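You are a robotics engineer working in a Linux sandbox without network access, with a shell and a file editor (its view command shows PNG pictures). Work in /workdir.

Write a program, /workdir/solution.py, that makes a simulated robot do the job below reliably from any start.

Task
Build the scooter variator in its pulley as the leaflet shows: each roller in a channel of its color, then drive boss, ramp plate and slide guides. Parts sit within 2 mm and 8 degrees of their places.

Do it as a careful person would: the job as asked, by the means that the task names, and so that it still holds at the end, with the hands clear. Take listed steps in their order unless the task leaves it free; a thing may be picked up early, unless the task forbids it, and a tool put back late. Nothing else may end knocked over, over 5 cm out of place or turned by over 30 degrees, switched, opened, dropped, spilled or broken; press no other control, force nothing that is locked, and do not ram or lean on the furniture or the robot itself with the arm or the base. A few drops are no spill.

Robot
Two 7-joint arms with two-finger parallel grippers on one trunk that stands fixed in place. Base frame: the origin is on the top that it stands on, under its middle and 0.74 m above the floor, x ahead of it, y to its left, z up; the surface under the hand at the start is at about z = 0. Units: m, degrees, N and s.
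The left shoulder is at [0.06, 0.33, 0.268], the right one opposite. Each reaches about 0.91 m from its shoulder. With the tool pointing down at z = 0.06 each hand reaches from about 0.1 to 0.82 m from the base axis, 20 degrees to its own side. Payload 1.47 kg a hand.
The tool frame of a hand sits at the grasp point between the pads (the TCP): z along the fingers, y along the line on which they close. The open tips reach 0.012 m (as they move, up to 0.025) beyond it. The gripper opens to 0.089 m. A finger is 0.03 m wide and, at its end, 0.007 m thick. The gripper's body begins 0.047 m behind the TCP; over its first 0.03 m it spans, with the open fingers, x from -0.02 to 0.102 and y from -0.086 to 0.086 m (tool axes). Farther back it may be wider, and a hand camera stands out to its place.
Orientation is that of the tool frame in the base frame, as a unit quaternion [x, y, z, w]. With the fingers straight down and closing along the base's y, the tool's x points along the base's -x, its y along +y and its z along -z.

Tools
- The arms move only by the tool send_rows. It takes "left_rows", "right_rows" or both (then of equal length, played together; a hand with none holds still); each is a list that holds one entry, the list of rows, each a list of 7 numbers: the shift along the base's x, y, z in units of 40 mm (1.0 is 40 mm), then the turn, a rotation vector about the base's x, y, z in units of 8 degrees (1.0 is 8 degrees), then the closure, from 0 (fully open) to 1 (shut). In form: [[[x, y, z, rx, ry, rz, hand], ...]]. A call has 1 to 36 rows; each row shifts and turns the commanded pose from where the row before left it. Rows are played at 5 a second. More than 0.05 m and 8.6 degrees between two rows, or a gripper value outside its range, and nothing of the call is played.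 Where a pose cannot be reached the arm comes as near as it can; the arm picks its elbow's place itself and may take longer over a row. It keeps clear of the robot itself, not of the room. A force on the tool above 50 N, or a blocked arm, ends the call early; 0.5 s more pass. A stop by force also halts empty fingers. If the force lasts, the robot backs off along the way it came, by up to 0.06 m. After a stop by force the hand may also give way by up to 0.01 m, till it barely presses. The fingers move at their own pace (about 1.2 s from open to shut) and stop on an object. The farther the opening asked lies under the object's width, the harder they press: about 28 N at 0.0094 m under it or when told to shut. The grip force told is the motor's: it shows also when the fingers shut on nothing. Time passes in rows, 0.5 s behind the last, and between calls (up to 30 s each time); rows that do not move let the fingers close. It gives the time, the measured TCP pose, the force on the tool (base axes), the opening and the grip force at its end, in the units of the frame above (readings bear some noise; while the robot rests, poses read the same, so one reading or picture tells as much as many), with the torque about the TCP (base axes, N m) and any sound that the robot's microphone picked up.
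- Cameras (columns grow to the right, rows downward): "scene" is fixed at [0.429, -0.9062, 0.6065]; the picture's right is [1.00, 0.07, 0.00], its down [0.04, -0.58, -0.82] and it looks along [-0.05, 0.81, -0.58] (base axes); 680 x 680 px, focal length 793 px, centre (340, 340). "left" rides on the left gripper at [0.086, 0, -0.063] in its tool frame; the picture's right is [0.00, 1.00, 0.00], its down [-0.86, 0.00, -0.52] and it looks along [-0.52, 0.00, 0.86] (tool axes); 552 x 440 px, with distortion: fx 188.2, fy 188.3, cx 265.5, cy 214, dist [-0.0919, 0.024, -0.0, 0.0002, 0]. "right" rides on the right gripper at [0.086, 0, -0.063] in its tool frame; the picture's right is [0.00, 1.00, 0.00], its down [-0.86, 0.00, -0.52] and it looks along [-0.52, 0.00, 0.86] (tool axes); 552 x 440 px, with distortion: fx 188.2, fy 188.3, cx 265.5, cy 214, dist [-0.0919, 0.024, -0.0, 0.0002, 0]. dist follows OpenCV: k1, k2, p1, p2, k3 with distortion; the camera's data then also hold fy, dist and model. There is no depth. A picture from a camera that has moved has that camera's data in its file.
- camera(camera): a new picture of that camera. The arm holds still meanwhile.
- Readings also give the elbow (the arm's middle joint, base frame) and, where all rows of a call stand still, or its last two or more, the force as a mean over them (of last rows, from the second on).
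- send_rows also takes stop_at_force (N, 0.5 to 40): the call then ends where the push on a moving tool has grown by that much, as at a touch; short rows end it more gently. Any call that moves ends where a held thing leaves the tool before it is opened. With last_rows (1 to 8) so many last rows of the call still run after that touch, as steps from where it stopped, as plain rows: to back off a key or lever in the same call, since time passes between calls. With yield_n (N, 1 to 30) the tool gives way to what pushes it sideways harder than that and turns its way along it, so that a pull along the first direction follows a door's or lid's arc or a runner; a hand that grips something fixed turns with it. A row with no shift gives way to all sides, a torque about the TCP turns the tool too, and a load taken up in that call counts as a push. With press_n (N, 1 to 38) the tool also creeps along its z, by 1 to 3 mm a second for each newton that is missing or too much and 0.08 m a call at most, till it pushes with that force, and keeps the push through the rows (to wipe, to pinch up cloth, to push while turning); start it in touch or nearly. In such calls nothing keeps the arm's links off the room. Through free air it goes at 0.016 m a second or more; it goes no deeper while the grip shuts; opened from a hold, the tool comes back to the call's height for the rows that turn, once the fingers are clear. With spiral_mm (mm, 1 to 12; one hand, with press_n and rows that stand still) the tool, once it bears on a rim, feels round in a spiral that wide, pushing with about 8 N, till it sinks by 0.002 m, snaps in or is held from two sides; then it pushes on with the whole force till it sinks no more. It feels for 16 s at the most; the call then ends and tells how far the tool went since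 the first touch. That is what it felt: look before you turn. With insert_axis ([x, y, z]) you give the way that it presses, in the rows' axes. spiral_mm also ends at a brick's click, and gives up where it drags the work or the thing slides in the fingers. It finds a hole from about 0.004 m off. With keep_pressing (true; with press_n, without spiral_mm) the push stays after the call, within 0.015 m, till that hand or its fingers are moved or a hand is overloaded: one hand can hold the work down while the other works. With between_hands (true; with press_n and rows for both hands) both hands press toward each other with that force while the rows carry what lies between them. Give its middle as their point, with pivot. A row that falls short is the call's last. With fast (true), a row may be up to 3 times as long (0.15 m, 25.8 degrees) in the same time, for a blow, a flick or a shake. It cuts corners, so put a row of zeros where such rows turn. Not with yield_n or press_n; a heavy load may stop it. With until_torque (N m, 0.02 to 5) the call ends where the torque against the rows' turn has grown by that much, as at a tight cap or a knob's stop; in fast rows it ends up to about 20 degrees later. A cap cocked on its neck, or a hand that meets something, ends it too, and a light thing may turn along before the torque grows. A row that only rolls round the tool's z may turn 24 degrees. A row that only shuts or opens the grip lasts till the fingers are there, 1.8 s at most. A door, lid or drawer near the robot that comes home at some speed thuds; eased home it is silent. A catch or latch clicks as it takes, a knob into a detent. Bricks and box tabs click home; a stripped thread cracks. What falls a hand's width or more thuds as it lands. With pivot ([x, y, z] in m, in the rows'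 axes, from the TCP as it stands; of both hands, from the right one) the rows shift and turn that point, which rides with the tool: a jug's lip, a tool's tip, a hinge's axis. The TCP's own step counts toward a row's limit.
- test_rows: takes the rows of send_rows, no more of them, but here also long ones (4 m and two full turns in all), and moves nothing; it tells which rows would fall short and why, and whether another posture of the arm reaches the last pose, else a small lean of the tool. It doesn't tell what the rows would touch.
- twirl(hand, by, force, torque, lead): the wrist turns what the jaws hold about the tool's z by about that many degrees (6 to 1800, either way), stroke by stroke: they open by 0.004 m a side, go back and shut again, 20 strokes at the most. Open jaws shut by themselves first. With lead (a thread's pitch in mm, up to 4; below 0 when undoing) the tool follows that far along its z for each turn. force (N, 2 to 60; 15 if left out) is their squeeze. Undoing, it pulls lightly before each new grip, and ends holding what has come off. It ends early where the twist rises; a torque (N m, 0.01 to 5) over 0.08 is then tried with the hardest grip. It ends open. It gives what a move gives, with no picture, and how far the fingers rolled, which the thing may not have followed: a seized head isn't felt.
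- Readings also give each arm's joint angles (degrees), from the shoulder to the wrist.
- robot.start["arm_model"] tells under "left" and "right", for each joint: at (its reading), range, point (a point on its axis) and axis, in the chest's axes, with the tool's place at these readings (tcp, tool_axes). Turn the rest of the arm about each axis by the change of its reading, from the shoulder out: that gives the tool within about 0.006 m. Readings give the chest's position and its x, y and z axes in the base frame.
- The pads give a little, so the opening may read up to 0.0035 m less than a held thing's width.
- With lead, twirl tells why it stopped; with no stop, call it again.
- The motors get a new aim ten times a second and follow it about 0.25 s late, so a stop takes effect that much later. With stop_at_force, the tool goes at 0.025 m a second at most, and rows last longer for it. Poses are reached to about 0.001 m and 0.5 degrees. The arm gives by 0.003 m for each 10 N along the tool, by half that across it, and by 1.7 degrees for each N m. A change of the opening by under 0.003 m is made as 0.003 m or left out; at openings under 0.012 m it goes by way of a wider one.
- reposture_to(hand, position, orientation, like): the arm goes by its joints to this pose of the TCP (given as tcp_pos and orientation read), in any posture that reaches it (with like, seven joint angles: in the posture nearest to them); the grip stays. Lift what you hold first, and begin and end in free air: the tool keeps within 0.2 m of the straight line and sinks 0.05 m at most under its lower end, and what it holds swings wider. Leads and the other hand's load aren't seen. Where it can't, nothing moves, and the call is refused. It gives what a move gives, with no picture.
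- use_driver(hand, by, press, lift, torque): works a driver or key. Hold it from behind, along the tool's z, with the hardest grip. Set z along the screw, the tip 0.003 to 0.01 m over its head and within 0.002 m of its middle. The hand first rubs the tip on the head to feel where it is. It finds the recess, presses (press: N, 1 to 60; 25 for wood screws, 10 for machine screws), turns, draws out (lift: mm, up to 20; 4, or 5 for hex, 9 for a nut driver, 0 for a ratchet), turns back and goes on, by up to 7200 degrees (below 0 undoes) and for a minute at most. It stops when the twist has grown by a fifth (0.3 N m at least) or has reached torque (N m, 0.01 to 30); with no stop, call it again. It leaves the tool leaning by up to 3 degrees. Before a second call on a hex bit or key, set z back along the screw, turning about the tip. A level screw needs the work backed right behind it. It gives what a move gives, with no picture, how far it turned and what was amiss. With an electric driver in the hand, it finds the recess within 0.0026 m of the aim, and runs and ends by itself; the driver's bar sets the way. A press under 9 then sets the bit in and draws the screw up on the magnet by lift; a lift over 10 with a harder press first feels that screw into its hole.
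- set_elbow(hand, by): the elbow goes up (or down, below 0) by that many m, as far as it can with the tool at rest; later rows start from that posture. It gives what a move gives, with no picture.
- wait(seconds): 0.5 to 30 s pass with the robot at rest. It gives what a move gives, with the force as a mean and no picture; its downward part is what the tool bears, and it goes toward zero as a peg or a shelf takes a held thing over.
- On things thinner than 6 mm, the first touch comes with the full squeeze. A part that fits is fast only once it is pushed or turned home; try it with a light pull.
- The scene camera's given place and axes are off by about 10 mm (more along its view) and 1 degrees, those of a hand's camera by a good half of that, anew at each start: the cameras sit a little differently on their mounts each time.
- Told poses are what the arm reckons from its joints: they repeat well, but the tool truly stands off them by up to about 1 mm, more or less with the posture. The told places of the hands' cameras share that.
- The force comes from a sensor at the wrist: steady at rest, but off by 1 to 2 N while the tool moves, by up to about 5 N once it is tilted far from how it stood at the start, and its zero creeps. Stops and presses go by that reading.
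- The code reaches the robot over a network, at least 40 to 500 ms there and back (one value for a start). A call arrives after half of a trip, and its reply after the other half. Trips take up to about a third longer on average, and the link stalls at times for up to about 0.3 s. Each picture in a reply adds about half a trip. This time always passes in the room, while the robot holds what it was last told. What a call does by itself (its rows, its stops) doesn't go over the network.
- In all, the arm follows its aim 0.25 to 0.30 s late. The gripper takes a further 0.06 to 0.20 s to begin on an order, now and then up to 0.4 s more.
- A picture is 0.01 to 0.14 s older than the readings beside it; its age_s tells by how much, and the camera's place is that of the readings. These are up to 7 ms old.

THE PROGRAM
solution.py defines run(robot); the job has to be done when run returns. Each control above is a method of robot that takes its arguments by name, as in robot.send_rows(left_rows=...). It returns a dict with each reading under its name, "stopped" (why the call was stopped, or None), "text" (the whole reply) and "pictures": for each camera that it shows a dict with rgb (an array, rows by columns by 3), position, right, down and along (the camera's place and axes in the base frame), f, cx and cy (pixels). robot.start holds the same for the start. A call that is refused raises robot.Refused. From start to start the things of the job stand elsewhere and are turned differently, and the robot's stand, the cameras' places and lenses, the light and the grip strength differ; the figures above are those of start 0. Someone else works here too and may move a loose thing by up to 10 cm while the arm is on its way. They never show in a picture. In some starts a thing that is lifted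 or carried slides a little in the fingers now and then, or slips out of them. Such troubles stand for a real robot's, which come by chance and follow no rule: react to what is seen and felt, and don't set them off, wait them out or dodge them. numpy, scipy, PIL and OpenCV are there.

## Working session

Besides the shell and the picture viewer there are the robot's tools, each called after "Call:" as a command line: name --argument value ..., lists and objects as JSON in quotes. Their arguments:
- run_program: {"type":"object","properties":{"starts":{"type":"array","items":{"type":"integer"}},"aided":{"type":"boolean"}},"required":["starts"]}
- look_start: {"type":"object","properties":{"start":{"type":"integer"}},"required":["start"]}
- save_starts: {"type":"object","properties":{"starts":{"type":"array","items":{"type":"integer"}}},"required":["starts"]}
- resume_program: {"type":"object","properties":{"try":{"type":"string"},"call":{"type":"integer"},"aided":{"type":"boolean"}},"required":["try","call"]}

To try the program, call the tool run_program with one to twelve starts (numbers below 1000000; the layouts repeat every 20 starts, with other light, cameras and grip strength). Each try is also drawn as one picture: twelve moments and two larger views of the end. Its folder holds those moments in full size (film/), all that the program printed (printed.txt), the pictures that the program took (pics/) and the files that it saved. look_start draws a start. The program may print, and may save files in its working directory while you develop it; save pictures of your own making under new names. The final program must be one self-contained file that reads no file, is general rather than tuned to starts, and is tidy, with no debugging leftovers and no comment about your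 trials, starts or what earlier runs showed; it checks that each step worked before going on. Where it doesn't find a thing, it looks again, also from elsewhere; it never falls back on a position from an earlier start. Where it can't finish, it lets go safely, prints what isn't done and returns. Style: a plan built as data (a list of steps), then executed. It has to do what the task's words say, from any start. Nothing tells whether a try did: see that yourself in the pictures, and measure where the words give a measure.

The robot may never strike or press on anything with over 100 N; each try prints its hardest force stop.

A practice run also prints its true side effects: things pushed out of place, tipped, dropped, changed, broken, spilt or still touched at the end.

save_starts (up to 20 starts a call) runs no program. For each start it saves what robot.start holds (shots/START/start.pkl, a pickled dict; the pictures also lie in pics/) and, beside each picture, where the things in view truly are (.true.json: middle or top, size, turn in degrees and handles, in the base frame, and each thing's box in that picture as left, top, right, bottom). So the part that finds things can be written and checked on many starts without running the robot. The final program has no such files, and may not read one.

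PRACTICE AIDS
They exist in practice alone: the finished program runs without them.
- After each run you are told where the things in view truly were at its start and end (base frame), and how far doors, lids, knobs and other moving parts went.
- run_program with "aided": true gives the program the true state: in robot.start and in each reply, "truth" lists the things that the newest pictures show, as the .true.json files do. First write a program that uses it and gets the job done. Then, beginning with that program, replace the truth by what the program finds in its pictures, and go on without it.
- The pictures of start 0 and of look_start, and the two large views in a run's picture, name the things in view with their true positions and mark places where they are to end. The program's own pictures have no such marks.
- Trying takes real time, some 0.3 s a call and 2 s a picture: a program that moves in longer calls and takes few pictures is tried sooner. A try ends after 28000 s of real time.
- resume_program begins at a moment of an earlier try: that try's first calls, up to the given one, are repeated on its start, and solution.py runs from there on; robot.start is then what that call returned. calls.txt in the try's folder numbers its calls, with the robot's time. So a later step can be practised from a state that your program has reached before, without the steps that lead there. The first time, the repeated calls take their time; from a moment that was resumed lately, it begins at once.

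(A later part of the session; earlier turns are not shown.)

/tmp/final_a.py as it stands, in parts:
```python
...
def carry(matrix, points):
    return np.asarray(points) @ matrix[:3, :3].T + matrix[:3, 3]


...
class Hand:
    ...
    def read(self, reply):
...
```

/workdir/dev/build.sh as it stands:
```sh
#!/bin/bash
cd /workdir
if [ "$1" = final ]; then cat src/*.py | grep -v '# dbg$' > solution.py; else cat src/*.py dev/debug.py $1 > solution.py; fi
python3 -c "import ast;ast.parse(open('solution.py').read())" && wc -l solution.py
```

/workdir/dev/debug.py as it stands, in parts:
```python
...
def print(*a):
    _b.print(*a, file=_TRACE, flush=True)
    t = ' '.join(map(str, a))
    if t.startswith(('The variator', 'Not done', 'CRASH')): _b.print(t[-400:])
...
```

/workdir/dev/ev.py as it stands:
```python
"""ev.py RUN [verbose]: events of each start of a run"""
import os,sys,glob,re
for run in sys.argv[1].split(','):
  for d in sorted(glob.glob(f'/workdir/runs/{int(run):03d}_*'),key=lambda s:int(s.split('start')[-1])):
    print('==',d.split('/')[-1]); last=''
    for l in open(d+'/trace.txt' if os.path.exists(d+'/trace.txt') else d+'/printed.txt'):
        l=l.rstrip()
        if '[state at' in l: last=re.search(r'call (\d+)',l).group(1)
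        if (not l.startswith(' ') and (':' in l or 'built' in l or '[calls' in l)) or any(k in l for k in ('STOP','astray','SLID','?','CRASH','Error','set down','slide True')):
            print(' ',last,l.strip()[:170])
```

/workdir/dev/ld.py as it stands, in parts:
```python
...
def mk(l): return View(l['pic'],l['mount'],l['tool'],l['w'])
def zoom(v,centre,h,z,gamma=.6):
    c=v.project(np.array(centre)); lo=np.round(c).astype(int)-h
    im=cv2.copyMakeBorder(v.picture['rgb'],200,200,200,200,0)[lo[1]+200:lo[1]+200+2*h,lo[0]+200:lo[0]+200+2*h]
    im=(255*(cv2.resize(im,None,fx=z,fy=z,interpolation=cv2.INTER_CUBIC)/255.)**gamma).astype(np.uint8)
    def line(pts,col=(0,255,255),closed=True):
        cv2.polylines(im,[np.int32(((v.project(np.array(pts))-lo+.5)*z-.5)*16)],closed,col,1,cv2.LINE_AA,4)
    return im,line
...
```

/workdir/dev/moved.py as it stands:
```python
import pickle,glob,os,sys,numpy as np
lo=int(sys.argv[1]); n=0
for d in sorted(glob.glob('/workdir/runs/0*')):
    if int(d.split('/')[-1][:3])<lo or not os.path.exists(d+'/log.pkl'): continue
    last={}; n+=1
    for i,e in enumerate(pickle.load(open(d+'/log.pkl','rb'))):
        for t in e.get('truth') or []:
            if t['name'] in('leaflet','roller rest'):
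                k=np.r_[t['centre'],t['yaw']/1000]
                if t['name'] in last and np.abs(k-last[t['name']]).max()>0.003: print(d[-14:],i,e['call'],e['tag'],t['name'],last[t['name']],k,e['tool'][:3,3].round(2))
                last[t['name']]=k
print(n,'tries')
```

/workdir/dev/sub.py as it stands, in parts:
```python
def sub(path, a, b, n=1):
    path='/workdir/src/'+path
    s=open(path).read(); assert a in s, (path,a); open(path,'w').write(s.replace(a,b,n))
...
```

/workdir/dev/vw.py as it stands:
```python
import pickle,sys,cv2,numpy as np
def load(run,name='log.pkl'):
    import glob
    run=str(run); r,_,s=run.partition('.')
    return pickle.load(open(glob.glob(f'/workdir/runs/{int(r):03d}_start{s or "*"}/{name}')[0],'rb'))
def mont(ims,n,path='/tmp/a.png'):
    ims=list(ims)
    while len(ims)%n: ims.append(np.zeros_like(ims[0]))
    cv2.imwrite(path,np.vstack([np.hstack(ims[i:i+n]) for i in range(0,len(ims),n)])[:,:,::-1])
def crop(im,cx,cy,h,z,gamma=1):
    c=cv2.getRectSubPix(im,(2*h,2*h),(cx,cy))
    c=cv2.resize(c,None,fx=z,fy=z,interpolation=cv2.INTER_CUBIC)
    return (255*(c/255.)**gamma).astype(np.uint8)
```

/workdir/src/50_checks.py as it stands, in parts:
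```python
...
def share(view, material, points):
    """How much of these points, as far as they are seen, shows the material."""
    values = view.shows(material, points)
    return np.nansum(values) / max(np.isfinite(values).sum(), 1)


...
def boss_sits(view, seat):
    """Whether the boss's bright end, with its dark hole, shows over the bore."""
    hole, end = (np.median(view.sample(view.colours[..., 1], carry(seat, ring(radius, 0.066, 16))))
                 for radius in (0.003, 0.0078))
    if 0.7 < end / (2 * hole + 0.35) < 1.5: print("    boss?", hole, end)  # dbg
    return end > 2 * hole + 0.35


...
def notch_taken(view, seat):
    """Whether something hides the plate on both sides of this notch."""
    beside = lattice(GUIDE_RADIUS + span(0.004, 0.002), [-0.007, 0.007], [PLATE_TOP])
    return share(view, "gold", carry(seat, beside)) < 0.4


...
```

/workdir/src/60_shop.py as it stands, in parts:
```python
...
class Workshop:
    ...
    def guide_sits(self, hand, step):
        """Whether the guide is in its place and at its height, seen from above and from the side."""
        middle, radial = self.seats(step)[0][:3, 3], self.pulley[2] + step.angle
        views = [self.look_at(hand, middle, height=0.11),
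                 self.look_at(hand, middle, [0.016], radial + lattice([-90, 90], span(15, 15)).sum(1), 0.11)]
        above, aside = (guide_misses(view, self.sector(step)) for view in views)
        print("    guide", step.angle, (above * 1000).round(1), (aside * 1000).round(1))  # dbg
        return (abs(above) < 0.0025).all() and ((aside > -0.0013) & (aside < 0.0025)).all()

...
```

```bash
cd /workdir; python3 - <<'P'
exec(open('/workdir/dev/sub.py').read())
sub('50_checks.py','''    """Whether something hides the plate on both sides of this notch."""''','''    """Whether something dark hides the plate beside this notch."""''')
sub('50_checks.py','return share(view, "gold", carry(seat, beside)) < 0.4','return share(view, "dark", carry(seat, beside)) > 0.3')
sub('50_checks.py','if 0.7 < end / (2 * hole + 0.35) < 1.5:','if 0.8 < end / (3 * hole + 0.22) < 1.2:')
sub('50_checks.py','return end > 2 * hole + 0.35','return end > 3 * hole + 0.22')
sub('60_shop.py','(aside < 0.0025)','(aside < 0.0035)')
P
for s in 111 114 5010; do grep -B6 'ramp plate has moved' runs/060_start$s/trace.txt | grep 'examined\|again\|pic' | cut -c1-150; done; grep -B3 'not where' runs/060_start111/trace.txt | cut -c1-170
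cat > /tmp/p.py <<'P'
import pickle,numpy as np
for s in (111,114,5010,116,117,118):
    last={}
    for i,l in enumerate(pickle.load(open(f'/workdir/runs/060_start{s}/log.pkl','rb'))):
        for t in l['truth'] or []:
            if t['name'] in('ramp plate','drive boss') and t['centre'][2]<0.03:
                if t['name'] in last and np.abs(np.subtract(t['centre'],last[t['name']])).max()>0.002: print(s,i,l['tag'],t['name'],last[t['name']],t['centre'])
                last[t['name']]=t['centre']
P
python3 /tmp/p.py
```

```text
    examined [ 310.7 -101.1    4.5] 0.0 [ 306.  -105.3   -3.4] 6.8 up [0. 0. 1.] 0.095
    [pic 45 pick]
    again [ 0.3  0.  -4.1] 0.979 grasp [7. 0.] 0.032 0.046
    examined [ 325.2 -101.8    4.4] 1.0 [321.1 -97.3  -1.7] 3.1 up [0. 0. 1.] 0.104
    [pic 51 pick]
    again [-0.  -0.  -1.2] 0.935 grasp [123.   0.] 0.032 0.046
    examined [ 378.8 -181.     5.8] 0.2 [ 384.1 -177.1   -2.7] 41.1 up [0. 0. 1.] 0.066
    [pic 44 pick]
    again [-0.1 -0.2 -3.3] 0.988 grasp [41.  0.] 0.032 0.046
    [state at call 204, cpu 31]
    choices [(3.7, [0.29, -0.05], 'left', True), (3.5, [0.27, 0.35], 'left', True), (3.0, [0.29, -0.05], 'right', True)]
    [pic 32 examine]
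yellow roller at 300 degrees: the yellow roller is not where it was seen
111 45 pick ramp plate [0.307, -0.105, 0.01] [0.288, -0.167, 0.01]
114 51 pick ramp plate [0.32, -0.097, 0.01] [0.27, -0.061, 0.01]
5010 44 pick ramp plate [0.385, -0.177, 0.01] [0.449, -0.209, 0.01]
117 39 pick drive boss [0.108, -0.015, 0.025] [0.09, -0.069, 0.025]
```

```bash
cd /workdir; dev/build.sh; rm -rf /tmp/src_061; cp -r src /tmp/src_061
```

```text
2128 solution.py
```

Call:
run_program --starts '[118,120,121,122,123,124,125,126,127,128,129,131]' --aided true

```text
start 118: the program ran to its end; ended at 1078 s after 668 calls; force stops 0; side effects: none; picture: runs/061_start118/film.png
truly, at the start (base frame, m): red roller middle [0.257, 0.387, 0.02], turned -100.0 degrees; yellow roller middle [0.248, 0.336, 0.02], turned -100.0 degrees; red roller middle [0.24, 0.285, 0.02], turned -100.0 degrees; yellow roller middle [0.31, 0.378, 0.02], turned -100.0 degrees; red roller middle [0.302, 0.327, 0.02], turned -100.0 degrees; yellow roller middle [0.293, 0.275, 0.02], turned -100.0 degrees; drive boss middle [0.088, 0.147, 0.025], turned -54.0 degrees; ramp plate middle [0.147, -0.168, 0.01], turned 143.0 degrees; slide guide middle [0.128, -0.021, 0.008], turned -84.0 degrees; slide guide middle [0.327, -0.091, 0.008], turned 155.0 degrees; slide guide middle [0.354, -0.027, 0.008], turned -171.0 degrees; leaflet middle [0.517, -0.001, 0.133], turned -84.0 degrees; variator pulley middle [0.205, 0.1, 0.035], turned -90.0 degrees; roller rest middle [0.275, 0.331, 0.007], turned -100.0 degrees
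truly, at the end (base frame, m): drive boss middle [0.206, 0.101, 0.041], turned -56.0 degrees; ramp plate middle [0.205, 0.1, 0.055], turned 148.0 degrees; slide guide middle [0.159, 0.102, 0.056], turned 177.0 degrees; slide guide middle [0.227, 0.059, 0.056], turned -62.0 degrees; slide guide middle [0.23, 0.139, 0.056], turned 60.0 degrees; variator pulley middle [0.205, 0.101, 0.035], turned -92.0 degrees; leaflet middle [0.517, -0.001, 0.133], turned -84.0 degrees; roller rest middle [0.275, 0.331, 0.007], turned -100.0 degrees
The variator is built.

start 120: the program ran to its end; ended at 840 s after 467 calls; force stops 0; side effects: none; picture: runs/061_start120/film.png
truly, at the start (base frame, m): red roller middle [0.218, 0.021, 0.02], turned -48.0 degrees; yellow roller middle [0.253, -0.018, 0.02], turned -48.0 degrees; red roller middle [0.288, -0.056, 0.02], turned -48.0 degrees; yellow roller middle [0.258, 0.057, 0.02], turned -48.0 degrees; red roller middle [0.293, 0.019, 0.02], turned -48.0 degrees; yellow roller middle [0.328, -0.02, 0.02], turned -48.0 degrees; drive boss middle [0.48, -0.143, 0.025], turned 144.0 degrees; ramp plate middle [0.562, -0.293, 0.01], turned -159.0 degrees; slide guide middle [0.22, -0.14, 0.008], turned 153.0 degrees; slide guide middle [0.261, -0.301, 0.008], turned 139.0 degrees; slide guide middle [0.463, -0.434, 0.008], turned -175.0 degrees; variator pulley middle [0.357, -0.209, 0.035], turned -45.0 degrees; leaflet middle [0.622, -0.009, 0.133], turned -44.0 degrees; roller rest middle [0.273, 0.0, 0.007], turned -48.0 degrees
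truly, at the end (base frame, m): drive boss middle [0.357, -0.208, 0.041], turned 132.0 degrees; ramp plate middle [0.357, -0.208, 0.055], turned -161.0 degrees; slide guide middle [0.327, -0.243, 0.056], turned -132.0 degrees; slide guide middle [0.403, -0.216, 0.056], turned -11.0 degrees; slide guide middle [0.342, -0.165, 0.056], turned 109.0 degrees; variator pulley middle [0.357, -0.208, 0.035], turned -41.0 degrees; roller rest middle [0.273, 0.0, 0.007], turned -48.0 degrees; leaflet middle [0.622, -0.009, 0.133], turned -44.0 degrees
The variator is built.

start 121: the program ran to its end; ended at 807 s after 525 calls; force stops 0; side effects: none; picture: runs/061_start121/film.png
truly, at the start (base frame, m): red roller middle [0.284, 0.388, 0.02], turned -81.0 degrees; yellow roller middle [0.293, 0.336, 0.02], turned -81.0 degrees; red roller middle [0.301, 0.285, 0.02], turned -81.0 degrees; yellow roller middle [0.337, 0.396, 0.02], turned -81.0 degrees; red roller middle [0.346, 0.345, 0.02], turned -81.0 degrees; yellow roller middle [0.354, 0.294, 0.02], turned -81.0 degrees; drive boss middle [0.194, 0.342, 0.025], turned 83.0 degrees; ramp plate middle [0.201, -0.089, 0.01], turned -13.0 degrees; slide guide middle [0.332, -0.052, 0.008], turned -63.0 degrees; slide guide middle [0.109, 0.11, 0.008], turned -12.0 degrees; slide guide middle [0.311, -0.246, 0.008], turned 101.0 degrees; leaflet middle [0.578, 0.161, 0.133], turned -101.0 degrees; roller rest middle [0.319, 0.34, 0.007], turned -81.0 degrees; variator pulley middle [0.255, 0.15, 0.035], turned -90.0 degrees
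truly, at the end (base frame, m): drive boss middle [0.256, 0.151, 0.041], turned 49.0 degrees; ramp plate middle [0.255, 0.151, 0.055], turned 33.0 degrees; slide guide middle [0.276, 0.191, 0.056], turned 64.0 degrees; slide guide middle [0.28, 0.112, 0.056], turned -58.0 degrees; slide guide middle [0.209, 0.148, 0.056], turned -176.0 degrees; variator pulley middle [0.255, 0.15, 0.035], turned -86.0 degrees; roller rest middle [0.319, 0.34, 0.007], turned -81.0 degrees; leaflet middle [0.578, 0.161, 0.133], turned -101.0 degrees
The variator is built.

start 122: the program ran to its end; ended at 980 s after 547 calls; force stops 0; side effects: none; picture: runs/061_start122/film.png
truly, at the start (base frame, m): red roller middle [0.21, 0.414, 0.02], turned -79.0 degrees; yellow roller middle [0.22, 0.363, 0.02], turned -79.0 degrees; red roller middle [0.23, 0.312, 0.02], turned -79.0 degrees; yellow roller middle [0.263, 0.424, 0.02], turned -79.0 degrees; red roller middle [0.273, 0.373, 0.02], turned -79.0 degrees; yellow roller middle [0.283, 0.322, 0.02], turned -79.0 degrees; drive boss middle [0.23, -0.156, 0.025], turned 84.0 degrees; ramp plate middle [0.312, -0.039, 0.01], turned 153.0 degrees; slide guide middle [0.179, 0.133, 0.008], turned 66.0 degrees; slide guide middle [0.199, 0.043, 0.008], turned -18.0 degrees; slide guide middle [0.278, -0.251, 0.008], turned 161.0 degrees; variator pulley middle [0.305, 0.15, 0.035], turned -90.0 degrees; leaflet middle [0.596, 0.228, 0.133], turned -75.0 degrees
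truly, at the end (base frame, m): drive boss middle [0.306, 0.15, 0.041], turned 111.0 degrees; ramp plate middle [0.306, 0.15, 0.055], turned 147.0 degrees; slide guide middle [0.327, 0.109, 0.056], turned -64.0 degrees; slide guide middle [0.331, 0.188, 0.056], turned 57.0 degrees; slide guide middle [0.259, 0.152, 0.056], turned 177.0 degrees; variator pulley middle [0.306, 0.149, 0.035], turned -92.0 degrees; leaflet middle [0.596, 0.228, 0.133], turned -75.0 degrees; roller rest middle [0.247, 0.367, 0.007], turned -79.0 degrees
The variator is built.

start 123: the program ran to its end; ended at 1824 s after 1084 calls; force stops 0; side effects: none; picture: runs/061_start123/film.png
truly, at the start (base frame, m): red roller middle [0.301, 0.407, 0.02], turned -124.0 degrees; yellow roller middle [0.272, 0.364, 0.02], turned -124.0 degrees; red roller middle [0.242, 0.321, 0.02], turned -124.0 degrees; yellow roller middle [0.346, 0.376, 0.02], turned -124.0 degrees; red roller middle [0.316, 0.333, 0.02], turned -124.0 degrees; yellow roller middle [0.287, 0.29, 0.02], turned -124.0 degrees; drive boss middle [0.137, 0.172, 0.025], turned -111.0 degrees; ramp plate middle [0.293, -0.032, 0.01], turned 76.0 degrees; slide guide middle [0.198, -0.203, 0.008], turned 44.0 degrees; slide guide middle [0.273, -0.13, 0.008], turned -86.0 degrees; slide guide middle [0.149, 0.089, 0.008], turned 92.0 degrees; leaflet middle [0.561, 0.18, 0.133], turned -108.0 degrees; roller rest middle [0.294, 0.348, 0.007], turned -124.0 degrees; variator pulley middle [0.255, 0.15, 0.035], turned -90.0 degrees
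truly, at the end (base frame, m): red roller middle [0.229, 0.165, 0.036], turned 151.0 degrees; yellow roller middle [0.218, 0.343, 0.008], turned 88.0 degrees; red roller middle [0.255, 0.122, 0.036], turned 91.0 degrees; yellow roller middle [0.254, 0.179, 0.036], turned 91.0 degrees; red roller middle [0.279, 0.166, 0.036], turned -149.0 degrees; yellow roller middle [0.23, 0.135, 0.036], turned -149.0 degrees; drive boss middle [0.117, 0.107, 0.025], turned -110.0 degrees; ramp plate middle [0.293, -0.032, 0.01], turned 76.0 degrees; slide guide middle [0.198, -0.203, 0.008], turned 44.0 degrees; slide guide middle [0.273, -0.13, 0.008], turned -86.0 degrees; slide guide middle [0.149, 0.089, 0.008], turned 92.0 degrees; variator pulley middle [0.255, 0.151, 0.035], turned -89.0 degrees; roller rest middle [0.293, 0.351, 0.007], turned -123.0 degrees; leaflet middle [0.561, 0.18, 0.133], turned -108.0 degrees
Not done: yellow roller at 300 degrees, drive boss, ramp plate, slide guide at 30 degrees, slide guide at 150 degrees, slide guide at 270 degrees

start 124: the program ran to its end; ended at 936 s after 564 calls; force stops 0; side effects: none; picture: runs/061_start124/film.png
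truly, at the start (base frame, m): red roller middle [0.196, 0.397, 0.02], turned -73.0 degrees; yellow roller middle [0.211, 0.348, 0.02], turned -73.0 degrees; red roller middle [0.227, 0.298, 0.02], turned -73.0 degrees; yellow roller middle [0.247, 0.413, 0.02], turned -73.0 degrees; red roller middle [0.263, 0.364, 0.02], turned -73.0 degrees; yellow roller middle [0.278, 0.314, 0.02], turned -73.0 degrees; drive boss middle [0.215, -0.177, 0.025], turned 13.0 degrees; ramp plate middle [0.128, -0.044, 0.01], turned 108.0 degrees; slide guide middle [0.422, 0.237, 0.008], turned -110.0 degrees; slide guide middle [0.152, 0.111, 0.008], turned -99.0 degrees; slide guide middle [0.233, -0.003, 0.008], turned 24.0 degrees; leaflet middle [0.584, 0.168, 0.133], turned -97.0 degrees; variator pulley middle [0.255, 0.15, 0.035], turned -90.0 degrees; roller rest middle [0.237, 0.355, 0.007], turned -73.0 degrees
truly, at the end (base frame, m): red roller middle [0.255, 0.121, 0.036], turned -89.0 degrees; yellow roller middle [0.28, 0.135, 0.036], turned 151.0 degrees; red roller middle [0.229, 0.163, 0.036], turned -29.0 degrees; yellow roller middle [0.253, 0.178, 0.036], turned -89.0 degrees; red roller middle [0.279, 0.164, 0.036], turned -149.0 degrees; drive boss middle [0.255, 0.15, 0.041], turned 45.0 degrees; ramp plate middle [0.254, 0.15, 0.055], turned 151.0 degrees; slide guide middle [0.279, 0.11, 0.056], turned -59.0 degrees; slide guide middle [0.208, 0.148, 0.056], turned -179.0 degrees; slide guide middle [0.276, 0.19, 0.056], turned 61.0 degrees; variator pulley middle [0.254, 0.15, 0.035], turned -89.0 degrees; roller rest middle [0.237, 0.355, 0.007], turned -73.0 degrees; leaflet middle [0.584, 0.168, 0.133], turned -97.0 degrees
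The variator is built.

start 125: the program ran to its end; ended at 562 s after 429 calls; force stops 0; side effects: none; picture: runs/061_start125/film.png
truly, at the start (base frame, m): red roller middle [0.141, -0.056, 0.02], turned -41.0 degrees; yellow roller middle [0.18, -0.091, 0.02], turned -41.0 degrees; red roller middle [0.219, -0.125, 0.02], turned -41.0 degrees; yellow roller middle [0.177, -0.016, 0.02], turned -41.0 degrees; red roller middle [0.216, -0.05, 0.02], turned -41.0 degrees; yellow roller middle [0.254, -0.085, 0.02], turned -41.0 degrees; drive boss middle [0.275, -0.273, 0.025], turned 54.0 degrees; ramp plate middle [0.416, -0.412, 0.01], turned 43.0 degrees; slide guide middle [0.496, -0.246, 0.008], turned -96.0 degrees; slide guide middle [0.247, -0.173, 0.008], turned -42.0 degrees; slide guide middle [0.473, -0.198, 0.008], turned -79.0 degrees; leaflet middle [0.539, -0.024, 0.133], turned -38.0 degrees; variator pulley middle [0.357, -0.209, 0.035], turned -45.0 degrees; roller rest middle [0.198, -0.071, 0.007], turned -41.0 degrees
truly, at the end (base frame, m): yellow roller middle [0.336, -0.189, 0.036], turned -42.0 degrees; red roller middle [0.329, -0.217, 0.036], turned -162.0 degrees; yellow roller middle [0.384, -0.2, 0.036], turned -163.0 degrees; drive boss middle [0.357, -0.208, 0.041], turned 71.0 degrees; ramp plate middle [0.357, -0.208, 0.055], turned 78.0 degrees; slide guide middle [0.402, -0.218, 0.056], turned -13.0 degrees; slide guide middle [0.326, -0.242, 0.056], turned -132.0 degrees; slide guide middle [0.343, -0.165, 0.056], turned 108.0 degrees; variator pulley middle [0.357, -0.208, 0.035], turned -42.0 degrees; leaflet middle [0.539, -0.024, 0.133], turned -38.0 degrees; roller rest middle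 [0.198, -0.071, 0.007], turned -41.0 degrees
The variator is built.

start 126: the program ran to its end; ended at 966 s after 633 calls; force stops 0; side effects: none; picture: runs/061_start126/film.png
truly, at the start (base frame, m): red roller middle [0.225, 0.348, 0.02], turned -87.0 degrees; yellow roller middle [0.227, 0.296, 0.02], turned -87.0 degrees; red roller middle [0.23, 0.244, 0.02], turned -87.0 degrees; yellow roller middle [0.279, 0.35, 0.02], turned -87.0 degrees; red roller middle [0.281, 0.299, 0.02], turned -87.0 degrees; yellow roller middle [0.284, 0.247, 0.02], turned -87.0 degrees; drive boss middle [0.091, 0.163, 0.025], turned 152.0 degrees; ramp plate middle [0.27, -0.165, 0.01], turned 91.0 degrees; slide guide middle [0.316, -0.046, 0.008], turned 146.0 degrees; slide guide middle [0.342, 0.102, 0.008], turned -87.0 degrees; slide guide middle [0.098, 0.028, 0.008], turned -52.0 degrees; leaflet middle [0.528, 0.024, 0.133], turned -81.0 degrees; variator pulley middle [0.205, 0.1, 0.035], turned -90.0 degrees; roller rest middle [0.254, 0.297, 0.007], turned -87.0 degrees
truly, at the end (base frame, m): drive boss middle [0.205, 0.1, 0.041], turned -154.0 degrees; ramp plate middle [0.205, 0.1, 0.055], turned 147.0 degrees; slide guide middle [0.23, 0.139, 0.056], turned 57.0 degrees; slide guide middle [0.16, 0.103, 0.056], turned 177.0 degrees; slide guide middle [0.226, 0.059, 0.056], turned -63.0 degrees; variator pulley middle [0.205, 0.1, 0.035], turned -93.0 degrees; roller rest middle [0.254, 0.297, 0.007], turned -87.0 degrees; leaflet middle [0.528, 0.024, 0.133], turned -81.0 degrees
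The variator is built.

start 127: the program ran to its end; ended at 694 s after 501 calls; force stops 0; side effects: none; picture: runs/061_start127/film.png
truly, at the start (base frame, m): red roller middle [0.46, 0.454, 0.02], turned -103.0 degrees; yellow roller middle [0.448, 0.403, 0.02], turned -103.0 degrees; red roller middle [0.436, 0.353, 0.02], turned -103.0 degrees; yellow roller middle [0.512, 0.441, 0.02], turned -103.0 degrees; red roller middle [0.5, 0.391, 0.02], turned -103.0 degrees; yellow roller middle [0.488, 0.34, 0.02], turned -103.0 degrees; drive boss middle [0.115, -0.122, 0.025], turned -38.0 degrees; ramp plate middle [0.29, 0.049, 0.01], turned 109.0 degrees; slide guide middle [0.169, -0.053, 0.008], turned 8.0 degrees; slide guide middle [0.165, 0.142, 0.008], turned 131.0 degrees; slide guide middle [0.164, 0.19, 0.008], turned -104.0 degrees; leaflet middle [0.491, -0.054, 0.133], turned -133.0 degrees; variator pulley middle [0.357, 0.209, 0.035], turned -135.0 degrees; roller rest middle [0.474, 0.396, 0.007], turned -103.0 degrees
truly, at the end (base frame, m): drive boss middle [0.358, 0.208, 0.041], turned 10.0 degrees; ramp plate middle [0.358, 0.208, 0.055], turned 109.0 degrees; slide guide middle [0.323, 0.239, 0.056], turned 140.0 degrees; slide guide middle [0.35, 0.163, 0.056], turned -102.0 degrees; slide guide middle [0.401, 0.223, 0.056], turned 20.0 degrees; variator pulley middle [0.358, 0.208, 0.035], turned -131.0 degrees; roller rest middle [0.474, 0.396, 0.007], turned -103.0 degrees; leaflet middle [0.491, -0.054, 0.133], turned -133.0 degrees
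The variator is built.

start 128: the program ran to its end; ended at 987 s after 637 calls; force stops 0; side effects: none; picture: runs/061_start128/film.png
truly, at the start (base frame, m): red roller middle [0.432, 0.569, 0.02], turned -114.0 degrees; yellow roller middle [0.411, 0.521, 0.02], turned -114.0 degrees; red roller middle [0.39, 0.474, 0.02], turned -114.0 degrees; yellow roller middle [0.481, 0.547, 0.02], turned -114.0 degrees; red roller middle [0.461, 0.5, 0.02], turned -114.0 degrees; yellow roller middle [0.44, 0.452, 0.02], turned -114.0 degrees; drive boss middle [0.121, -0.037, 0.025], turned 113.0 degrees; ramp plate middle [0.212, 0.133, 0.01], turned -27.0 degrees; slide guide middle [0.11, 0.064, 0.008], turned 84.0 degrees; slide guide middle [0.171, 0.388, 0.008], turned 73.0 degrees; slide guide middle [0.392, 0.13, 0.008], turned -49.0 degrees; leaflet middle [0.509, 0.013, 0.133], turned -135.0 degrees; roller rest middle [0.436, 0.51, 0.007], turned -114.0 degrees; variator pulley middle [0.357, 0.279, 0.035], turned -135.0 degrees
truly, at the end (base frame, m): drive boss middle [0.357, 0.279, 0.041], turned 141.0 degrees; ramp plate middle [0.357, 0.279, 0.055], turned -15.0 degrees; slide guide middle [0.345, 0.234, 0.056], turned -104.0 degrees; slide guide middle [0.401, 0.291, 0.056], turned 16.0 degrees; slide guide middle [0.325, 0.31, 0.056], turned 136.0 degrees; variator pulley middle [0.357, 0.278, 0.035], turned -135.0 degrees; roller rest middle [0.436, 0.51, 0.007], turned -114.0 degrees; leaflet middle [0.509, 0.013, 0.133], turned -135.0 degrees; belt cleaner can middle [0.255, -0.396, 0.095], turned -121.0 degrees
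The variator is built.

start 129: the program ran to its end; ended at 721 s after 498 calls; force stops 0; side effects: none; picture: runs/061_start129/film.png
truly, at the start (base frame, m): red roller middle [0.429, 0.445, 0.02], turned -126.0 degrees; yellow roller middle [0.398, 0.403, 0.02], turned -126.0 degrees; red roller middle [0.368, 0.361, 0.02], turned -126.0 degrees; yellow roller middle [0.472, 0.413, 0.02], turned -126.0 degrees; red roller middle [0.442, 0.371, 0.02], turned -126.0 degrees; yellow roller middle [0.411, 0.329, 0.02], turned -126.0 degrees; drive boss middle [0.56, 0.19, 0.025], turned -136.0 degrees; ramp plate middle [0.202, 0.057, 0.01], turned 17.0 degrees; slide guide middle [0.474, 0.138, 0.008], turned 32.0 degrees; slide guide middle [0.065, 0.119, 0.008], turned 97.0 degrees; slide guide middle [0.321, -0.002, 0.008], turned -58.0 degrees; leaflet middle [0.636, 0.021, 0.133], turned -146.0 degrees; variator pulley middle [0.357, 0.209, 0.035], turned -135.0 degrees; roller rest middle [0.42, 0.386, 0.007], turned -126.0 degrees
truly, at the end (base frame, m): drive boss middle [0.358, 0.208, 0.041], turned -152.0 degrees; ramp plate middle [0.358, 0.208, 0.055], turned 104.0 degrees; slide guide middle [0.345, 0.164, 0.056], turned -106.0 degrees; slide guide middle [0.402, 0.219, 0.056], turned 14.0 degrees; slide guide middle [0.326, 0.241, 0.056], turned 134.0 degrees; variator pulley middle [0.358, 0.208, 0.035], turned -136.0 degrees; roller rest middle [0.42, 0.386, 0.007], turned -126.0 degrees; leaflet middle [0.636, 0.021, 0.133], turned -146.0 degrees
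The variator is built.

start 131: the program ran to its end; ended at 773 s after 507 calls; force stops 0; side effects: none; picture: runs/061_start131/film.png
truly, at the start (base frame, m): red roller middle [0.252, 0.398, 0.02], turned -63.0 degrees; yellow roller middle [0.276, 0.352, 0.02], turned -63.0 degrees; red roller middle [0.299, 0.305, 0.02], turned -63.0 degrees; yellow roller middle [0.3, 0.423, 0.02], turned -63.0 degrees; red roller middle [0.324, 0.376, 0.02], turned -63.0 degrees; yellow roller middle [0.347, 0.33, 0.02], turned -63.0 degrees; drive boss middle [0.099, -0.034, 0.025], turned -3.0 degrees; ramp plate middle [0.307, -0.106, 0.01], turned -23.0 degrees; slide guide middle [0.169, 0.038, 0.008], turned 47.0 degrees; slide guide middle [0.191, -0.176, 0.008], turned 177.0 degrees; slide guide middle [0.343, 0.112, 0.008], turned -127.0 degrees; leaflet middle [0.505, 0.05, 0.133], turned -88.0 degrees; roller rest middle [0.3, 0.363, 0.007], turned -63.0 degrees; variator pulley middle [0.205, 0.15, 0.035], turned -90.0 degrees
truly, at the end (base frame, m): drive boss middle [0.205, 0.15, 0.041], turned 29.0 degrees; ramp plate middle [0.205, 0.15, 0.055], turned 33.0 degrees; slide guide middle [0.226, 0.192, 0.056], turned 62.0 degrees; slide guide middle [0.229, 0.112, 0.056], turned -58.0 degrees; slide guide middle [0.159, 0.148, 0.056], turned -178.0 degrees; variator pulley middle [0.205, 0.15, 0.035], turned -88.0 degrees; leaflet middle [0.505, 0.05, 0.133], turned -88.0 degrees; roller rest middle [0.3, 0.363, 0.007], turned -63.0 degrees
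The variator is built.
```

```bash
cd /workdir; python3 dev/ev.py 61 | grep -v 'built\|\[calls\|left the tool\|SLID' | cut -c1-120; python3 dev/moved.py 61
```

```text
== 061_start118
  382 slide guide at 30 degrees: the slide guide slipped out of the fingers
  505 slide guide at 270 degrees: the slide guide slipped out of the fingers
  562 set down [  0.336  -0.079   0.029 300.     54.   ] [ 0.9  0.9 -1. ]
  589 set down [  0.309  -0.056   0.027 300.     54.   ] [0.2 0.3 0.6]
== 061_start120
== 061_start121
  232 drive boss: the drive boss slipped out of the fingers
  232 boss on pulley? [ 3.   2.8 36.9] [0. 9.] 14
  289 set down [  0.33    0.459   0.065 270.     54.   ] [0.4 0.1 0.7]
== 061_start122
  4 red roller at 0 degrees: the red roller has moved
  64 set down [  0.368   0.445   0.036 210.    -12.   ] [ 0.  -0.1  0.5]
  406 slide guide at 150 degrees: the slide guide slipped out of the fingers
== 061_start123
  201 yellow roller at 300 degrees: the yellow roller slipped out of the fingers
  231 yellow roller at 300 degrees: the fingers met something beside the yellow roller
  262 yellow roller at 300 degrees: the yellow roller is not where it was seen
  265 yellow roller at 300 degrees: the fingers met something beside the yellow roller
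  332 yellow roller at 300 degrees: the fingers met something beside the yellow roller
  369 yellow roller at 300 degrees: the fingers met something beside the yellow roller
  411 yellow roller at 300 degrees: the fingers met something beside the yellow roller
  530 yellow roller at 300 degrees: the yellow roller cannot be grasped
  621 yellow roller at 300 degrees: the fingers met something beside the yellow roller
  745 yellow roller at 300 degrees: the fingers met something beside the yellow roller
  868 yellow roller at 300 degrees: the yellow roller cannot be grasped
  957 yellow roller at 300 degrees: the fingers met something beside the yellow roller
  957 Giving up: the yellow roller at 300 degrees has failed 12 times
  957 Not done: yellow roller at 300 degrees, drive boss, ramp plate, slide guide at 30 degrees, slide guide at 150 degr
== 061_start124
  265 yellow roller at 300 degrees: the yellow roller has moved
== 061_start125
== 061_start126
  210 yellow roller at 300 degrees: the yellow roller is not where it was seen
  246 drive boss: the drive boss has moved
  246 boss on pulley? [-0.4  1.4 39.1] [12. 18.] 16
  291 drive boss: the right hand finds no way
  332 set down [  0.187  -0.081   0.051 120.    -24.   ] [ 0.2 -0.1  0.1]
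  536 set down [  0.182  -0.041   0.029 150.    -12.   ] [ 0.1  0.5 -0. ]
== 061_start127
  383 set down [  0.213   0.138   0.03  300.     12.   ] [0.3 0.3 0.2]
== 061_start128
  155 yellow roller at 180 degrees: the yellow roller slipped out of the fingers
  184 yellow roller at 180 degrees: the yellow roller slipped out of the fingers
  275 drive boss: the drive boss slipped out of the fingers
  275 boss on pulley? [ 4.1 -0.1 36.9] [24.  9.] 18
  337 set down [ 0.198  0.02   0.047  0.    54.   ] [ 0.7 -0.3 -0.5]
  551 set down [  0.279   0.473   0.03  210.    -24.   ] [ 0.6  0.  -0.2]
== 061_start129
== 061_start131
  176 roller? [0.68 0.97 0.  ]
12 tries
```

```bash
cd /workdir; awk '/state at call 231/,/state at call 621/' runs/061_start123/trace.txt | grep -v 'hypoth\|hovers\|tilted\|search\]\|pulley \[' | cut -c1-170 | head -50; cat > /tmp/p.py <<'P'
exec(open('/workdir/dev/ld.py').read())
L=load('61.123')
ims=[]
for i,l in enumerate(L):
    if l['call']>225 and l['tag'] in('examine','pick') and len(ims)<8:
        t=[t for t in l['truth'] if t['name']=='yellow roller' and t['centre'][2]<0.03]
        if t: print(i,l['tag'],t[0]['centre'],t[0]['tilt'],t[0]['yaw']); ims.append(zoom(mk(l),t[0]['centre'],60,3,0.9)[0])
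mont(ims,4)
P
python3 /tmp/p.py
```

```text
    [state at call 231, cpu 34]
    choices [(2.8, [0.22, 0.32], 'left', True), (2.3, [0.22, 0.32], 'right', True), (-0.7, [0.22, 0.32], 'left', False)]
    [pic 37 examine]
    [pic 38 examine]
    examined [219.1 343.9  11. ] 0.4 [218.8 343.2   8.9] 0.0 up [0. 0. 1.] 0.064
    choices [(-2.7, [0.22, 0.34], 'left', False), (-3.3, [0.22, 0.34], 'right', False)]
    [pic 39 pick]
    again [-0.2  0.1 -0.1] 0.243 grasp [180. -22.] 0.02 0.034
yellow roller at 300 degrees: the fingers met something beside the yellow roller
    [pic 40 free_hand]
    [pic 41 review]
yellow roller at 300 degrees
    [state at call 262, cpu 38]
    choices [(3.2, [0.28, 0.0], 'left', True), (2.6, [0.28, 0.0], 'right', True), (-0.8, [0.28, 0.0], 'left', False)]
    [pic 42 examine]
yellow roller at 300 degrees: the yellow roller is not where it was seen
yellow roller at 300 degrees
    [state at call 265, cpu 39]
    choices [(-3.3, [0.22, 0.34], 'right', False), (-5.2, [0.22, 0.34], 'left', False)]
    [pic 43 calibrate]
    [pic 44 calibrate]
    [pic 45 calibrate]
    [pic 46 calibrate]
    [pic 47 calibrate]
  calibrated right [ 0.2549  0.1506 31.2581  0.    ] [-0.004   0.0002 -0.0045 -0.4785 -0.4642  0.5661] 90.8 5
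    [pic 48 examine]
    [unreach] right [  0.234   0.356   0.102 220.      0.   ] 5 right hand would fall short: row 4, 5 (row 4: the arm would meet the other arm; short by 0.007 m and 8.0 d
    [pic 49 examine]
    examined [219.1 342.9   7.8] 0.1 [218.7 343.    7. ] 0.0 up [0. 0. 1.] 0.119
    choices [(-2.9, [0.22, 0.34], 'right', False), (-6.1, [0.22, 0.34], 'left', False)]
    [pic 50 pick]
    again [ 0.1 -0.  -2.3] 0.349 grasp [150. -22.] 0.02 0.027
yellow roller at 300 degrees: the fingers met something beside the yellow roller
    [unreach] right [  0.255   0.329   0.16  340.      0.   ] 5 right hand would fall short: row 4, 5 (row 4: the arm would meet the other arm; short by 0.109 m and 26.0 
    [unreach] right [  0.241   0.313   0.16  300.      0.   ] 5 right hand would fall short: row 4, 5 (row 4: the arm would meet the other arm; short by 0.088 m and 16.0 
    [unreach] right [  0.249   0.32    0.22  320.      0.   ] 5 right hand would fall short: row 4, 5 (row 4: the arm would meet the other arm; short by 0.121 m and 26.0 
    [unreach] right [  0.255   0.329   0.16  340.      0.   ] 5 right hand would fall short: row 4, 5 (row 4: the arm would meet the other arm; short by 0.109 m and 26.0 
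    [unreach] right [  0.255   0.329   0.16  340.      0.   ] 5 right hand would fall short: row 4, 5 (row 4: the arm would meet the other arm; short by 0.112 m and 26.0 
    [unreach] right [  0.241   0.313   0.16  300.      0.   ] 5 right hand would fall short: row 4, 5 (row 4: the arm would meet the other arm; short by 0.088 m and 16.0 
    [unreach] right [  0.241   0.313   0.16  300.      0.   ] 5 right hand would fall short: row 4, 5 (row 4: the arm would meet the other arm; short by 0.092 m and 17.0 
    [pic 51 review]
yellow roller at 300 degrees
    [state at call 332, cpu 46]
    choices [(-5.5, [0.22, 0.34], 'right', False), (-6.1, [0.22, 0.34], 'left', False)]
    [pic 52 examine]
    [unreach] right [  0.234   0.356   0.102 220.      0.   ] 5 right hand would fall short: row 4, 5 (row 4: the arm would meet the other arm; short by 0.02 m and 25.0 d
    [pic 53 examine]
    examined [219.2 342.8   9.3] 0.1 [219. 343.   6.] 0.0 up [0. 0. 1.] 0.123
    choices [(-5.5, [0.22, 0.34], 'right', False), (-6.1, [0.22, 0.34], 'left', False)]
    [unreach] right [  0.228   0.338   0.028 330.     50.   ] 6 right hand would fall short: row 1, 2, 3, 4, 5, 6 (row 1: the arm would meet the other arm; short by 0.214
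37 examine [0.218, 0.343, 0.008] 180 88.0
38 examine [0.218, 0.343, 0.008] 180 88.0
39 pick [0.218, 0.343, 0.008] 180 88.0
42 examine [0.218, 0.343, 0.008] 180 88.0
48 examine [0.218, 0.343, 0.008] 180 88.0
49 examine [0.218, 0.343, 0.008] 180 88.0
50 pick [0.218, 0.343, 0.008] 180 88.0
52 examine [0.218, 0.343, 0.008] 180 88.0
```

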